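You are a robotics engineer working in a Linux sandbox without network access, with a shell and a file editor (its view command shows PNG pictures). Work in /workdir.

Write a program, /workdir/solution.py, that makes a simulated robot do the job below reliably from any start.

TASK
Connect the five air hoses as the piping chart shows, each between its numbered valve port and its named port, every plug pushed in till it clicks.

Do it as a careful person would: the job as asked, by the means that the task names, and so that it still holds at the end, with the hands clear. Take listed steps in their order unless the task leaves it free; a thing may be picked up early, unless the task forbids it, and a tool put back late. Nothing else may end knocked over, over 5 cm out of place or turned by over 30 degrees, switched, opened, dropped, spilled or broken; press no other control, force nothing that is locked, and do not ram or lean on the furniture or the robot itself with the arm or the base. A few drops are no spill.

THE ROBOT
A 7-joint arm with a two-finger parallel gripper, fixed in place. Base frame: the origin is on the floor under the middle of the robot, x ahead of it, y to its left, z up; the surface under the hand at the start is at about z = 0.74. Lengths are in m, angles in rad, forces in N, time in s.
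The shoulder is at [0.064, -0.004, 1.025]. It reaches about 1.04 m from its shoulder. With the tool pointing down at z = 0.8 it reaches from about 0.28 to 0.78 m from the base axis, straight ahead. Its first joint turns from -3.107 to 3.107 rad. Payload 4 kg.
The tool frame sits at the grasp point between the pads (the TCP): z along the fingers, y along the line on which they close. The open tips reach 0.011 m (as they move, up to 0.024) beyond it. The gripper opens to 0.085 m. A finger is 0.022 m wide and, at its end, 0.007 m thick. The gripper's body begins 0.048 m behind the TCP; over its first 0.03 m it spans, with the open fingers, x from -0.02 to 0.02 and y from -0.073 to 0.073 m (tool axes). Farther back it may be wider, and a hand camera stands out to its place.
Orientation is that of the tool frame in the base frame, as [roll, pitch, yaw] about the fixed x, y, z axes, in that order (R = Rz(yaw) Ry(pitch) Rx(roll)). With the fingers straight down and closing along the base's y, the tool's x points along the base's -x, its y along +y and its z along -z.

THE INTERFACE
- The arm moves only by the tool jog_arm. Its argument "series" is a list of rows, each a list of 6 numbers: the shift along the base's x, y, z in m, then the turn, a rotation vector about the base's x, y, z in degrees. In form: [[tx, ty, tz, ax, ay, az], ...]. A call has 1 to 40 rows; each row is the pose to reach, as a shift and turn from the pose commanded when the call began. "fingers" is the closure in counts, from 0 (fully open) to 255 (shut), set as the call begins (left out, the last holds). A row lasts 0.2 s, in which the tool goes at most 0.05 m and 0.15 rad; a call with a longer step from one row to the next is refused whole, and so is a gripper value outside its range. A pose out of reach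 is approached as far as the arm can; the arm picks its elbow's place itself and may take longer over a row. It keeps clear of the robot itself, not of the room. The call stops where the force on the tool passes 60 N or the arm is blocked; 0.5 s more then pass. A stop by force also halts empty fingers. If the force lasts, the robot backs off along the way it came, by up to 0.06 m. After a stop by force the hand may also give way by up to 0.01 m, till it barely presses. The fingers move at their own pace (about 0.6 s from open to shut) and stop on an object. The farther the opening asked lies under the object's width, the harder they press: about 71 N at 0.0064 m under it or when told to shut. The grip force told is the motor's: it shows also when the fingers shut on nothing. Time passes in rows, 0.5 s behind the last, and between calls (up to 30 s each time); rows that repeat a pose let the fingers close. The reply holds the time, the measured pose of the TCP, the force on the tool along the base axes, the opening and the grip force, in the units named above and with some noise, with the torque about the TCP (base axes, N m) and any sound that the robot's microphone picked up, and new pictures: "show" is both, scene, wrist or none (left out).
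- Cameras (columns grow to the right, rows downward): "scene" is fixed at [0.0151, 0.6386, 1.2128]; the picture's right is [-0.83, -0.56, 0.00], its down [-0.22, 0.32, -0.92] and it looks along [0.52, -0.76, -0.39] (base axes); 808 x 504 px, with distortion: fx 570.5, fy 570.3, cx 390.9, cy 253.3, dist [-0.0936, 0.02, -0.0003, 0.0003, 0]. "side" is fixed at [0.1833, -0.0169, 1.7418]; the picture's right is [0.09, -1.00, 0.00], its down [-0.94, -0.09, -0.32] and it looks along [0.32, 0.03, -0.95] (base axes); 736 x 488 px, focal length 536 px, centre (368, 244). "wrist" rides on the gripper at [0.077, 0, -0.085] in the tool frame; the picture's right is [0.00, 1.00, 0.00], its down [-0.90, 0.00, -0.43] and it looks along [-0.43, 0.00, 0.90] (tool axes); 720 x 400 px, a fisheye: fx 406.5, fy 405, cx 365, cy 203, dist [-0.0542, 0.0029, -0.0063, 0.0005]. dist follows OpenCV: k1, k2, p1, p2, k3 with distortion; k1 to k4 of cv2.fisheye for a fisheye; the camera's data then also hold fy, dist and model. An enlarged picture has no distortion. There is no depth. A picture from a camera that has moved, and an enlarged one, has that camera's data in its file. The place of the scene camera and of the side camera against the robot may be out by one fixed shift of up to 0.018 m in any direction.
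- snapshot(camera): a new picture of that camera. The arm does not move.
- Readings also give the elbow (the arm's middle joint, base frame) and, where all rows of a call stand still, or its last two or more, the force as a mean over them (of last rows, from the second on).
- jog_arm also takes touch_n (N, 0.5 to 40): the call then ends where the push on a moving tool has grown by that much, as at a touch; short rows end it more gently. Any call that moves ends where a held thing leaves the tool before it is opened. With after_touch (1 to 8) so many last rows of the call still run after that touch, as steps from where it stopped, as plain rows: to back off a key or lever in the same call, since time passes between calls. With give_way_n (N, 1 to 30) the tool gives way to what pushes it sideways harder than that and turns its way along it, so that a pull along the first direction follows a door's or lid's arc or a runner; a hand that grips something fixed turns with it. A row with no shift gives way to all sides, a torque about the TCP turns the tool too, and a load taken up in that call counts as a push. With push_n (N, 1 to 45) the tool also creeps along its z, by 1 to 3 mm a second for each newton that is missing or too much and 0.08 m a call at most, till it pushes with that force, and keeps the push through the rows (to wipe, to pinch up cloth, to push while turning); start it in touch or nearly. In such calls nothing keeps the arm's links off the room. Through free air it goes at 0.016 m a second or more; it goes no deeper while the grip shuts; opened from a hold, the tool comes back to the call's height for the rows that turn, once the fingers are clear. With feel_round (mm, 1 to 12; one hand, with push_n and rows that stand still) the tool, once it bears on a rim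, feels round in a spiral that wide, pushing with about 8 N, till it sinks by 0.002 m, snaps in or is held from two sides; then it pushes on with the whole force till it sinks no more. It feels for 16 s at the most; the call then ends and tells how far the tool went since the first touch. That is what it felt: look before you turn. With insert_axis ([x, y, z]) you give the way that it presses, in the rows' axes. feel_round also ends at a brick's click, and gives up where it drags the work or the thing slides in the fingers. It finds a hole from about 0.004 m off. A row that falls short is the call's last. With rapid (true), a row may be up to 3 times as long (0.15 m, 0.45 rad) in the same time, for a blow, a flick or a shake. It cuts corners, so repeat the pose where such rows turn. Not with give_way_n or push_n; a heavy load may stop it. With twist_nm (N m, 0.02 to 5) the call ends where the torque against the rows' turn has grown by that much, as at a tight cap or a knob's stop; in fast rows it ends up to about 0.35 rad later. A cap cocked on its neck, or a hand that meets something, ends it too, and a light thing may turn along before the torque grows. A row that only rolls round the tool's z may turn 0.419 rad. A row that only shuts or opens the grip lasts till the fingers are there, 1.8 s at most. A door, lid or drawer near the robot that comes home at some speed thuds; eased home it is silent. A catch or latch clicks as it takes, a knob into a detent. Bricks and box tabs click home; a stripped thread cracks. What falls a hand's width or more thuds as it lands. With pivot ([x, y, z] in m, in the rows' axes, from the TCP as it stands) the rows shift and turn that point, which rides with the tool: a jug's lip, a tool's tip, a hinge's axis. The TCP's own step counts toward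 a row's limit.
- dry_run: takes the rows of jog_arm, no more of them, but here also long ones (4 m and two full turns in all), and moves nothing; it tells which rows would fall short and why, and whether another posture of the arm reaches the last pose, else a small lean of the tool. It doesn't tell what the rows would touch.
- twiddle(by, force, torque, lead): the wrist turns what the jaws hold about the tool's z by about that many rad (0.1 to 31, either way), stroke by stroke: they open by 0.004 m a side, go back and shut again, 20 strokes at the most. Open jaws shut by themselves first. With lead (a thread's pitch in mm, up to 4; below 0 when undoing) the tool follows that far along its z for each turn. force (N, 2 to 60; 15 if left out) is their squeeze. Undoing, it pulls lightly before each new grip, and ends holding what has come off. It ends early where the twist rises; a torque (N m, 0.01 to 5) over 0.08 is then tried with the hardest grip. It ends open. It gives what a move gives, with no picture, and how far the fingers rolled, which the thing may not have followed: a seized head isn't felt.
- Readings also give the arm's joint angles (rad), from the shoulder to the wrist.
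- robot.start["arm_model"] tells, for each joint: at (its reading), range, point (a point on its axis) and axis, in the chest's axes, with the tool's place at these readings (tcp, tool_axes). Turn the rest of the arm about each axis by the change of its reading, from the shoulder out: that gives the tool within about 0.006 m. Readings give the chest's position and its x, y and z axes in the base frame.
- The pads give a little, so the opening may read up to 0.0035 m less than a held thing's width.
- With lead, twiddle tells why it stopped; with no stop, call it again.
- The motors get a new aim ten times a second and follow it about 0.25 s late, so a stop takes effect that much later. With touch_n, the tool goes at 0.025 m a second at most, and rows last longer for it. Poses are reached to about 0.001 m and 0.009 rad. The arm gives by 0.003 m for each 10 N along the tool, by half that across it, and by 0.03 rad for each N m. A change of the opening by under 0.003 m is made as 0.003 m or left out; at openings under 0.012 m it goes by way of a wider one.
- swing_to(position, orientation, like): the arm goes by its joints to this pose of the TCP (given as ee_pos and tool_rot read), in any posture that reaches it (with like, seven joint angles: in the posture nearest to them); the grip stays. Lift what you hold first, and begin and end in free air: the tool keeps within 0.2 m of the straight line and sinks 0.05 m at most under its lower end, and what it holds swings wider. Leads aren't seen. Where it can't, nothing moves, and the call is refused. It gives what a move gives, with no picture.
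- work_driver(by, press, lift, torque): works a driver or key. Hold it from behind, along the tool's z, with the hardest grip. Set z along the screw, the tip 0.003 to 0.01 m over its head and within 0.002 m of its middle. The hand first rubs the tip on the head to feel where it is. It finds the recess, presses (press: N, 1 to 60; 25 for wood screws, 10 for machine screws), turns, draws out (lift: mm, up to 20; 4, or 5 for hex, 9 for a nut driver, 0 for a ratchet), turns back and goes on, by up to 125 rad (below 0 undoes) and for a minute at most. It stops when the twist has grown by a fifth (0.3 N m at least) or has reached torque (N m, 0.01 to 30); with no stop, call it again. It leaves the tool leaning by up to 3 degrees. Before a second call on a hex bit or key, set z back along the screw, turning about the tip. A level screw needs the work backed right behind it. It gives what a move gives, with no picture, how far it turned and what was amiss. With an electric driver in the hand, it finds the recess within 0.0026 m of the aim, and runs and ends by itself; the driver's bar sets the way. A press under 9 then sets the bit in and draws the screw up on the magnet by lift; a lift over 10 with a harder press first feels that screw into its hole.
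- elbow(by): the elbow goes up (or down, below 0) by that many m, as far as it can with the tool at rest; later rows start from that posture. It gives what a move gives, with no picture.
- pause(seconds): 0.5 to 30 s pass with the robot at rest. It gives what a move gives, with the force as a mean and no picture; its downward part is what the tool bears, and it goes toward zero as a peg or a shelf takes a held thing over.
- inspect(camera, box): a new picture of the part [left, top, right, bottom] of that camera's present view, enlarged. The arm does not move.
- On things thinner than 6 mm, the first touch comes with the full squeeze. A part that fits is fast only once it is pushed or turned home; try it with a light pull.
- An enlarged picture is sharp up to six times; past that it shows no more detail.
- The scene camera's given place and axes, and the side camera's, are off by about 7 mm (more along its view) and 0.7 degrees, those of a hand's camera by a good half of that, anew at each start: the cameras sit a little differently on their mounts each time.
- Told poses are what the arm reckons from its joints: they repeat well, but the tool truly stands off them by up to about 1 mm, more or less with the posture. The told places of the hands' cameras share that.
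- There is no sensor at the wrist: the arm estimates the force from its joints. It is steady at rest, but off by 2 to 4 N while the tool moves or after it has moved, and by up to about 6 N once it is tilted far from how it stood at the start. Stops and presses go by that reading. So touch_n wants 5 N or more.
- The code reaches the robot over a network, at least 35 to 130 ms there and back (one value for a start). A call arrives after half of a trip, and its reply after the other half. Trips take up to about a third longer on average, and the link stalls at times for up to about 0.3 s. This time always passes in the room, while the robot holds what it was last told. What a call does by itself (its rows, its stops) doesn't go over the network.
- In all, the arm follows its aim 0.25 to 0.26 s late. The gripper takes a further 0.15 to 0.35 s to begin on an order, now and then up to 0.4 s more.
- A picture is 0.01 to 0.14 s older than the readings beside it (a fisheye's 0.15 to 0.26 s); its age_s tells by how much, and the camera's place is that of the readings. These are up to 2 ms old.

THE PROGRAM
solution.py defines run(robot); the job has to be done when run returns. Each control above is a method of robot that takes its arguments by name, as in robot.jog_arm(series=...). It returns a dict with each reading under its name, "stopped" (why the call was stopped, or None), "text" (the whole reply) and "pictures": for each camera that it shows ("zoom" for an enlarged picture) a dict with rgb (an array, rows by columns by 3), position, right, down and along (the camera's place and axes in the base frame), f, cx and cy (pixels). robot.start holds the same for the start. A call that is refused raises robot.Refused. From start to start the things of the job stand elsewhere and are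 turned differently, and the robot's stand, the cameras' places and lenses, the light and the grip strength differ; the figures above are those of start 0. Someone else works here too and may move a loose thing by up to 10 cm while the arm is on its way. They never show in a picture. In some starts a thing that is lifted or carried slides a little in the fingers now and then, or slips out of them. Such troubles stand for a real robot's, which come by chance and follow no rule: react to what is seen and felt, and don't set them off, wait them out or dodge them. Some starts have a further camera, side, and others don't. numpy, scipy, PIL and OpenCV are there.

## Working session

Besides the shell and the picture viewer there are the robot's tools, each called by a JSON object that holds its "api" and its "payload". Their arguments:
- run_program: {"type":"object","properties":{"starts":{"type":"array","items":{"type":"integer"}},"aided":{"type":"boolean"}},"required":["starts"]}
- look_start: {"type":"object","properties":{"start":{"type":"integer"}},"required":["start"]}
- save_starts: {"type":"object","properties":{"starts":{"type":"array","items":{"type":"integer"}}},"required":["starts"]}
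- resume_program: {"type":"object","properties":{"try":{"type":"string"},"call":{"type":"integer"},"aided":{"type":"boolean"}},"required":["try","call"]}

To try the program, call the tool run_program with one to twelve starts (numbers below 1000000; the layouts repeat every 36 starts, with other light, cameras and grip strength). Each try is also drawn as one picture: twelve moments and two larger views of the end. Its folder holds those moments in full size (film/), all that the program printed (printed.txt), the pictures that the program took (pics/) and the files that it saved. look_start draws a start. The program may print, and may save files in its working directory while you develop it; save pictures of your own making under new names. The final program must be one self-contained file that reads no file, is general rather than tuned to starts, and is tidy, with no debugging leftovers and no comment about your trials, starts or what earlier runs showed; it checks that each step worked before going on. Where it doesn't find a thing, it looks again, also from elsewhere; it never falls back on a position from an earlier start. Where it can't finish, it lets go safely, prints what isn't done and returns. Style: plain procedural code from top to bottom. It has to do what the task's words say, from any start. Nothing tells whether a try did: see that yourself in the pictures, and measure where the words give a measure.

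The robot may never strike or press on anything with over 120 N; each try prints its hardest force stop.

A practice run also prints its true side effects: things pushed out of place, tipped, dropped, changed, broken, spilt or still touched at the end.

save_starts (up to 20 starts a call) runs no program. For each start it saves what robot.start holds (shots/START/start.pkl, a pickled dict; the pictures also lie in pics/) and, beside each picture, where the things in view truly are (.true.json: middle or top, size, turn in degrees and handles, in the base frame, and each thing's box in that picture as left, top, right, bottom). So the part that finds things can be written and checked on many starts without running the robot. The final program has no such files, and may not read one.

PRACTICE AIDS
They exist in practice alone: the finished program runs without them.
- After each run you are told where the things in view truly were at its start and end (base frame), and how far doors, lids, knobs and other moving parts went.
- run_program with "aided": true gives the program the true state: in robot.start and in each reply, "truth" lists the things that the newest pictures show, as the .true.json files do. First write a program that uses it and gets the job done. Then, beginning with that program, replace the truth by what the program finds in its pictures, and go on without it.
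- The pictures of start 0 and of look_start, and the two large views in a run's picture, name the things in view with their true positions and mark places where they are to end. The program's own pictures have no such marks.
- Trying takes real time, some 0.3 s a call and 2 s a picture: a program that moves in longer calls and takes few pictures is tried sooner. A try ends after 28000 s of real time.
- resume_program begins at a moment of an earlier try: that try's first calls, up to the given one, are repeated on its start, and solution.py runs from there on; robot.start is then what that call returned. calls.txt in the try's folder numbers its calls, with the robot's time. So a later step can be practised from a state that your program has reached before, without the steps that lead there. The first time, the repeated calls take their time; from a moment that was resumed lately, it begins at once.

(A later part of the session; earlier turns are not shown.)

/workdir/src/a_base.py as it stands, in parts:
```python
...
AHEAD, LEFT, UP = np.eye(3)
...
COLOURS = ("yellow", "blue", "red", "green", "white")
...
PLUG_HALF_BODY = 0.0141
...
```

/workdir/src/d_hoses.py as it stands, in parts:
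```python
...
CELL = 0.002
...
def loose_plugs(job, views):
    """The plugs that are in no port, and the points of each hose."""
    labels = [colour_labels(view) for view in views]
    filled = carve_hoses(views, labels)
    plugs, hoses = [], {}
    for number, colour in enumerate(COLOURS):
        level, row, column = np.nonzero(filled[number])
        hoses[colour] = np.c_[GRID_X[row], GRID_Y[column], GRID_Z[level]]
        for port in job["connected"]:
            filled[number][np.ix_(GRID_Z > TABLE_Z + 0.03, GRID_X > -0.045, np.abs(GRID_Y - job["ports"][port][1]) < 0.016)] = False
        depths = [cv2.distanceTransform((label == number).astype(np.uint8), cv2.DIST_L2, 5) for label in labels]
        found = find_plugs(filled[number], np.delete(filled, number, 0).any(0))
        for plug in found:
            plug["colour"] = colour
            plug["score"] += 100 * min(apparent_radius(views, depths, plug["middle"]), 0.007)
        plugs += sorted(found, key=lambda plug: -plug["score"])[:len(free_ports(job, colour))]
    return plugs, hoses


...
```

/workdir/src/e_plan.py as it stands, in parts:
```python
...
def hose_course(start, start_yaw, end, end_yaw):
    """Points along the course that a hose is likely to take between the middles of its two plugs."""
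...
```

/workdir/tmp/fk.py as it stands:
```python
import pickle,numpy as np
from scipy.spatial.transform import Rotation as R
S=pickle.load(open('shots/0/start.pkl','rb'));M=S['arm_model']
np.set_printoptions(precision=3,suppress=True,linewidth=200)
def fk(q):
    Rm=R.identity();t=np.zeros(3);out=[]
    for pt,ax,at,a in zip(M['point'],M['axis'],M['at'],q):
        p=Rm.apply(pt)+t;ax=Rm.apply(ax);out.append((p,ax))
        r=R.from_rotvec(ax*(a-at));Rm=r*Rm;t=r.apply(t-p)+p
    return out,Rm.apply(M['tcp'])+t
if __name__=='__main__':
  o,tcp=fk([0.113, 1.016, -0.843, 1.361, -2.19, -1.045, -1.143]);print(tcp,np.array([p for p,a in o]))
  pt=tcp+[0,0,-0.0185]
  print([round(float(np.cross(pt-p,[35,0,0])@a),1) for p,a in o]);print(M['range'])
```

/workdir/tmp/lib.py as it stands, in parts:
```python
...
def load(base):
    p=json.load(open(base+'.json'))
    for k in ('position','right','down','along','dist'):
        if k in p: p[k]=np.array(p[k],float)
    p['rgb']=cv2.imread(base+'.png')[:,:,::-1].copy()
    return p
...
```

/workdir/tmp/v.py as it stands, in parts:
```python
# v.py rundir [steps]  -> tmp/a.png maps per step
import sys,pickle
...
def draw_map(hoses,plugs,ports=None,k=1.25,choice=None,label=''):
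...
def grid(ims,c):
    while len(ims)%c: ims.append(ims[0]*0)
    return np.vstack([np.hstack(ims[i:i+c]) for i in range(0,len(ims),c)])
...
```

```bash
cd /workdir && cat > tmp/ik.py <<'E'
exec(open('tmp/fk.py').read().replace("__name__=='__main__'","0"))
from scipy.optimize import least_squares
import json
A0=np.array(M['tool_axes']).T
def fk2(q):
    Rm=np.eye(3);t=np.zeros(3);out=[]
    for pt,ax,at,a in zip(M['point'],M['axis'],M['at'],q):
        p=Rm@pt+t;ax=Rm@ax;out.append((p,ax))
        r=R.from_rotvec(ax*(a-at)).as_matrix();Rm=r@Rm;t=r@(t-p)+p
    return out,Rm@M['tcp']+t,Rm@A0
def ik(p,Rt,ez,q0):
    def f(q):
        o,t,A=fk2(q)
        return np.r_[t-p,0.3*R.from_matrix(A@Rt.T).as_rotvec(),(o[3][0][2]-ez)*.3]
    r=least_squares(f,q0,bounds=np.array(M['range']).T);return r.x,r.cost
def fmax(q,d):
    o,t,A=fk2(q);pt=t+A[:,2]*0.021
    tau=np.array([np.cross(pt-p,d)@a for p,a in o]);com=t-A[:,2]*0.15
    g=np.array([np.cross(com-p,[0,0,15])@a for p,a in o])
    return min((9-np.sign(tau[i])*g[i])/abs(tau[i]) for i in (4,5))
if __name__=='__main__':
  for yaw,org in ((0,(0.615,0)),(45,(0.44,0.44))):
    B=R.from_euler('z',yaw,degrees=True);d=B.apply([1,0,0])
    for lean,roll in ((17,0),(26,0),(26,15),(26,-15)):
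      for ez in (1.30,1.25,1.18,1.1):
        out=[]
        for y in (0.28,0.09,-0.045,-0.175,-0.315):
            Rt=(B*R.from_euler('yx',[180-lean,roll],degrees=True)).as_matrix()
            p=np.r_[org,0.792-1.025]+B.apply([-0.02,y,0])-Rt[:,2]*0.021
            q,c=ik(p,Rt,ez-1.025,[np.arctan2(p[1],p[0])-0.6,0.955,-0.958,1.677,-2.1,-0.77,-0.454])
            out.append('%3d%s'%(fmax(q,d),' ' if c<1e-8 else '?'))
        print(yaw,lean,roll,ez,*out)
    break
E
python tmp/ik.py; python - <<'E'
exec(open('/workdir/tmp/ik.py').read().replace("__name__=='__main__'","0"))
q=[-0.911, 0.955, -0.958, 1.677, -2.1, -0.77, -0.454];print(fmax(q,[1,0,0]),fk2(q)[0][3][0]+[0,0,1.025],fk2(q)[2])
E
```

```text
0 17 0 1.3  40   42   42   28   28 
0 17 0 1.25  31   33   41   31   26 
0 17 0 1.18  27   28   34   33   26 
0 17 0 1.1  26   27   31   34   27 
0 26 0 1.3  40   42   53   36   29 
0 26 0 1.25  32   33   40   40   26 
0 26 0 1.18  28   28   33   40   27 
0 26 0 1.1  26   27   30   39   28 
0 26 15 1.3  63   77   36   30   36?
0 26 15 1.25  42   49   47   26   34 
0 26 15 1.18  33   36   49   29   27 
0 26 15 1.1  28   30   39   30   26 
0 26 -15 1.3  36   33   36   46   37 
0 26 -15 1.25  29   29   30   37   37 
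0 26 -15 1.18  27   27   27   33   35 
0 26 -15 1.1  27   27   27   32   33 
[ 0.597  0.281 -0.215] [[ 0.06   0.    -0.128]
 [ 0.061 -0.005  0.   ]
 [ 0.239  0.008  0.111]
 [ 0.414  0.033  0.226]
 [ 0.501  0.2    0.137]
 [ 0.547  0.283  0.09 ]
 [ 0.574  0.282 -0.075]]
[-9.8, -8.1, 6.2, -15.4, 8.9, 4.7, -0.0]
[[-3.05433, 3.05433], [-2.19911, 2.19911], [-3.05433, 3.05433], [0.03491, 2.53073], [-3.05433, 3.05433], [-2.04204, 2.04204], [-3.05433, 3.05433]]
29.449566978087333 [ 0.262 -0.274  1.272] [[-0.965 -0.001  0.263]
 [-0.001  1.    -0.   ]
 [-0.263 -0.    -0.965]]
```

```bash
cd /workdir && python - <<'E'
import json,glob,numpy as np
for s in range(36):
    T=json.load(open(sorted(glob.glob(f'shots/{s}/pics/*scene.true.json')+glob.glob(f'shots/{s}/*scene.true.json'))[0]))
    T=T if isinstance(T,list) else T.get('things',T)
    if s==0: print([t['name'] for t in T])
    m=[t for t in T if 'manifold' in t['name'] or 'valve' in t['name']]
    print(s,[(t['centre'][:2],t.get('yaw')) for t in m][:1],end='; ')
E
grep -h -o "joint angles.*" runs/00[456]*/printed.txt | head; cat runs/006*/printed.txt
```

```text
['yellow hose', 'yellow plug', 'yellow plug', 'blue hose', 'blue plug', 'blue plug', 'red hose', 'red plug', 'red plug', 'green hose', 'green plug', 'green plug', 'white hose', 'white plug', 'white plug']
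0 []; 1 []; 2 []; 3 []; 4 []; 5 []; 6 []; 7 []; 8 []; 9 []; 10 []; 11 []; 12 []; 13 []; 14 []; 15 []; 16 []; 17 []; 18 []; 19 []; 20 []; 21 []; 22 []; 23 []; 24 []; 25 []; 26 []; 27 []; 28 []; 29 []; 30 []; 31 []; 32 []; 33 []; 34 []; 35 []; joint angles: [0.087, 0.456, -1.211, 1.243, -2.615, -1.539, -0.489]
joint angles: [-0.15, 0.949, -0.764, 1.703, -2.075, -0.791, -1.29]
joint angles: [-0.148, 0.946, -0.764, 1.705, -2.077, -0.792, -1.293]
joint angles', 'elbow', "joints allow a turn about the tool's z of", 'chest position', 'chest axes', 'truth', 'pictures'])
joint angles: [0.113, 1.016, -0.843, 1.361, -2.19, -1.045, -1.143]
10 [0.6145 0.0479 0.    ] [0.     0.2827 0.7913] [0.185, 0.726, -0.831, 1.799, -2.265, -0.89, -1.449]
10 [0.4028 0.5363 0.    ] [0.     0.2849 0.7917] [1.302, 1.066, -0.529, 0.85, -2.499, -1.316, -1.569]
10 [ 0.5646 -0.003   0.    ] [0.     0.2822 0.7933] [0.012, 0.642, -0.74, 1.897, -2.335, -0.801, -1.477]
10 [ 0.614 -0.105  0.   ] [0.     0.2852 0.7918] [-0.586, 0.887, -1.225, 1.923, -2.1, -0.932, -0.407]
```

```bash
cd /workdir && cat > tmp/ik2.py <<'E'
import numpy as np
from scipy.spatial.transform import Rotation as R
u=lambda v:v/np.linalg.norm(v)
def cap(D,y,lean,roll,sw):
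    Rt=R.from_euler('yx',[180-lean,roll],degrees=True);z=Rt.apply([0,0,1])
    p=np.array([D-0.02,y,0.792-1.025]);W=p-0.334*z;d=np.linalg.norm(W);n=W/d
    a=(0.421**2-0.314**2+d*d)/(2*d);r=np.sqrt(max(0.421**2-a*a,0))
    up=u(np.array([0,0,1])-n*n[2]);side=np.cross(n,up)
    E=a*n+r*(up*np.cos(np.radians(sw))+side*np.sin(np.radians(sw)))
    f=u(W-E);a6=u(np.cross(f,z));Mo=np.cross(p-W,[1,0,0]);g=np.cross(0.16*z,[0,0,15])
    return min((9.4-np.sign(Mo@a)*(g@a))/abs(Mo@a) for a in (f,a6)),E[2]+1.025,np.degrees(np.arccos(f@z))
print(cap(0.555,-0.172,16,0,38))
for lean in (17,26):
 for D in (0.5,0.56,0.62):
  for y in (0.4,0.25,0.1,-0.05,-0.2,-0.3,-0.42):
    print(lean,D,'%5.2f'%y,' | '.join(' '.join('%2d'%min(99,cap(D,y,lean,ro,sw)[0]) for ro in (-24,-12,0,12,24)) for sw in (15,30,45,60)))
E
python tmp/ik2.py
```

```text
(np.float64(30.112217279099497), np.float64(1.293079634296342), np.float64(40.12920194769665))
17 0.5  0.40 29 32 40 62 70 | 27 29 34 46 81 | 27 27 30 36 52 | 27 27 28 31 39
17 0.5  0.25 31 37 53 67 27 | 28 32 39 58 99 | 27 28 32 41 63 | 27 27 29 33 42
17 0.5  0.10 35 46 63 31 40 | 30 35 48 65 29 | 28 30 36 49 53 | 27 27 30 37 52
17 0.5 -0.05 42 64 33 29 44 | 33 43 47 29 29 | 29 34 46 35 27 | 27 29 36 41 30
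17 0.5 -0.20 55 35 27 36 47 | 40 41 28 28 34 | 33 44 31 27 29 | 30 39 33 28 27
17 0.5 -0.30 46 27 31 41 40 | 47 30 27 32 38 | 42 32 27 28 32 | 38 33 28 27 29
17 0.5 -0.42 30 29 38 40 33 | 32 27 31 38 37 | 32 27 28 33 38 | 32 27 27 30 34
17 0.56  0.40 30 33 40 56 36 | 29 30 34 45 77 | 29 28 30 36 51 | 29 27 28 31 39
17 0.56  0.25 31 38 53 41 27 | 29 32 40 58 48 | 27 29 33 42 63 | 27 27 29 34 43
17 0.56  0.10 36 48 43 28 32 | 30 36 49 41 27 | 28 31 37 52 37 | 27 28 31 39 49
17 0.56 -0.05 43 45 29 28 38 | 34 45 38 28 29 | 30 36 45 32 27 | 28 31 39 36 29
17 0.56 -0.20 49 31 27 33 42 | 43 36 27 28 33 | 36 39 30 27 29 | 33 40 31 27 27
17 0.56 -0.30 37 27 30 38 41 | 40 29 27 31 36 | 40 31 27 28 32 | 39 31 27 27 29
17 0.56 -0.42 28 29 36 41 35 | 30 27 31 36 38 | 31 27 28 33 38 | 30 27 27 30 35
17 0.62  0.40 37 35 41 42 31 | 37 32 36 46 48 | 37 30 32 38 52 | 37 30 30 33 40
17 0.62  0.25 33 39 44 33 27 | 30 33 41 48 33 | 29 30 34 43 51 | 28 28 30 35 46
17 0.62  0.10 37 47 35 27 29 | 32 38 46 33 27 | 29 32 40 43 31 | 28 29 33 42 38
17 0.62 -0.05 46 37 28 28 34 | 36 44 33 27 28 | 32 39 38 30 27 | 30 34 41 33 28
17 0.62 -0.20 39 29 27 32 38 | 43 32 27 28 32 | 40 34 28 27 29 | 36 36 30 27 27
17 0.62 -0.30 32 27 30 35 40 | 35 28 27 31 35 | 36 29 27 28 32 | 35 30 27 27 30
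17 0.62 -0.42 27 29 34 39 39 | 28 27 31 36 39 | 29 27 29 33 39 | 29 27 28 32 39
26 0.5  0.40 29 33 43 71 33 | 28 30 36 50 40 | 27 28 32 40 47 | 28 28 29 33 42
26 0.5  0.25 33 40 59 51 28 | 30 34 43 60 35 | 28 30 35 44 48 | 28 29 30 35 44
26 0.5  0.10 38 51 85 36 39 | 32 38 51 77 36 | 29 32 37 50 85 | 28 29 31 37 50
26 0.5 -0.05 44 66 99 99 95 | 34 43 68 74 37 | 30 34 45 75 32 | 28 29 35 49 40
26 0.5 -0.20 55 99 29 68 55 | 40 63 35 30 44 | 33 46 40 28 30 | 30 38 41 30 28
26 0.5 -0.30 74 38 45 62 42 | 51 41 28 37 48 | 42 40 28 29 35 | 38 38 29 27 30
26 0.5 -0.42 57 35 59 43 34 | 43 27 35 46 38 | 38 28 29 36 42 | 35 28 28 31 36
26 0.56  0.40 30 33 42 67 61 | 28 30 36 48 63 | 28 28 31 38 55 | 28 27 29 32 40
26 0.56  0.25 33 40 57 99 27 | 29 33 42 62 52 | 28 30 34 43 66 | 28 28 30 34 44
26 0.56  0.10 38 50 84 99 99 | 32 38 51 87 99 | 29 31 38 52 90 | 28 28 31 38 53
26 0.56 -0.05 45 68 71 36 83 | 35 45 72 37 32 | 30 35 48 51 29 | 28 30 37 53 35
26 0.56 -0.20 58 59 28 48 55 | 42 59 31 29 39 | 35 49 36 28 30 | 32 41 37 29 28
26 0.56 -0.30 83 29 37 53 43 | 56 35 28 35 43 | 45 36 28 29 34 | 41 36 29 27 30
26 0.56 -0.42 36 32 48 43 35 | 36 27 34 42 39 | 35 28 29 35 40 | 34 28 28 31 36
26 0.62  0.40 32 34 43 65 99 | 30 31 36 48 81 | 30 29 32 38 54 | 30 28 29 33 41
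26 0.62  0.25 33 40 57 94 28 | 30 34 42 62 99 | 28 30 34 44 67 | 28 28 30 35 45
26 0.62  0.10 38 51 79 35 49 | 32 38 53 84 33 | 29 32 39 55 66 | 28 29 33 40 58
26 0.62 -0.05 46 73 36 30 51 | 36 48 53 30 30 | 31 37 52 39 28 | 29 32 40 44 32
26 0.62 -0.20 64 37 28 39 51 | 46 44 29 29 37 | 38 46 32 27 30 | 35 45 34 28 28
26 0.62 -0.30 49 28 34 44 44 | 48 31 28 33 40 | 45 33 27 29 34 | 42 33 28 28 30
26 0.62 -0.42 30 31 42 43 36 | 32 28 33 40 40 | 32 27 29 35 39 | 32 28 28 32 37
```

```bash
cd /workdir && cat > tmp/t9.py <<'E'
exec(open('tmp/v.py').read().replace("__name__=='__main__'","0"))
ims=[]
for run,st in (('007_start0',(1,2,3,4,6,7,10)),('007_start1',(1,3,5,7,9))):
  D=pickle.load(open(f'runs/{run}/dump.pkl','rb'))
  for i in st:
    S=D['steps'][i];job=S['job'];k=1.25
    im=draw_map(S['hoses'],S['plugs'],job['ports'],label=run+' %d'%i)
    px=lambda p:(int((0.46-p[1])/CELL*k),int(-p[0]/CELL*k)+8)
    for c in COLOURS:
        ends=[(job['ports'][p]-PLUG_HALF_BODY*AHEAD,0) for p in job['chart'][c] if p in job['connected']]
        if not ends: continue
        ends+=[(p['middle'],p['yaw']) for p in S['plugs'] if p['colour']==c]
        P=hose_course(*ends[0],*ends[1])
        cv2.polylines(im,[np.array([px(p) for p in P])],False,(255,0,255),1)
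        if i==10:
            H=S['hoses'][c];print(c,[round(float(np.median(H[np.abs(H[:,0]-x)<0.003,2])*1000-740)) for x in np.arange(-0.04,-0.2,-0.02)],H[:,0].min())
    ims.append(im)
cv2.imwrite('tmp/a.png',grid(ims,3))
E
python tmp/t9.py
```

```text
Traceback (most recent call last):
  File "/workdir/tmp/t9.py", line 13, in <module>
    P=hose_course(*ends[0],*ends[1])
                            ~~~~^^^
IndexError: list index out of range
```

View /workdir/tmp/a.png

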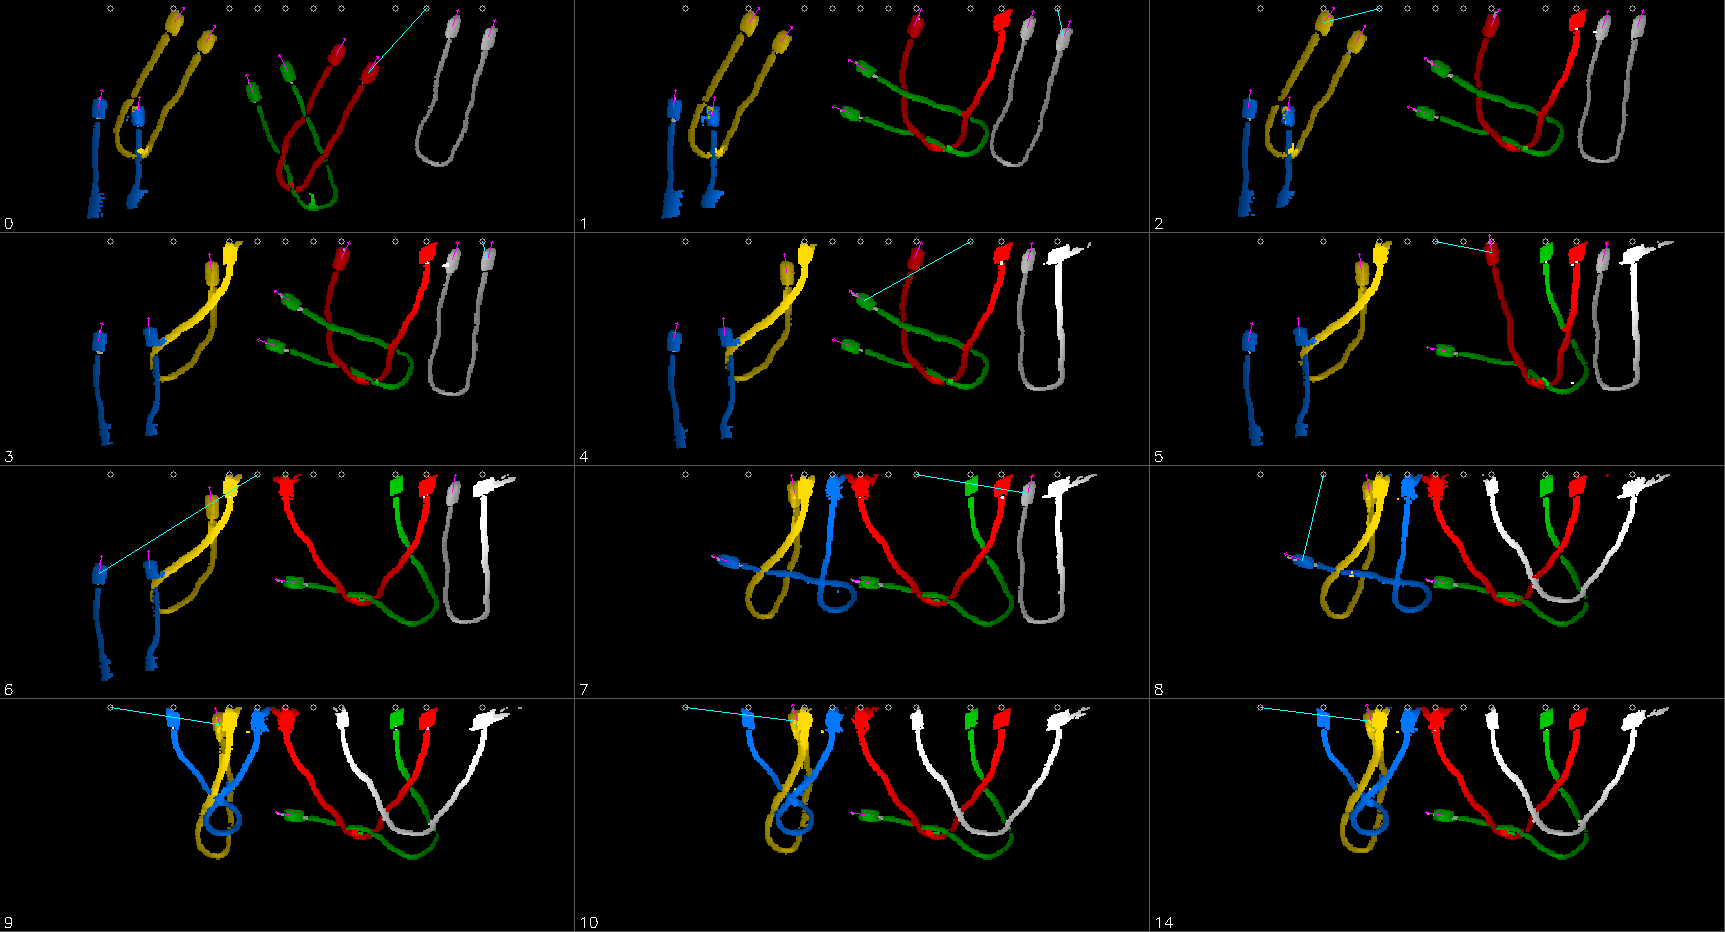

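```bash
cd /workdir && sed -i 's/        P=hose_course/        if len(ends)<2: continue\n        P=hose_course/' tmp/t9.py && python tmp/t9.py
```

```text
yellow [53, 50, 44, 35, 29, 26, 17, 11] -0.214
blue [53, 50, 47, 41, 41, 41, 26, 47] -0.21
red [53, 50, 44, 38, 29, 26, 20, 14] -0.208
green [53, 47, 41, 35, 29, 20, 16, 8] -0.22
white [53, 50, 44, 40, 32, 26, 20, 14] -0.2
```

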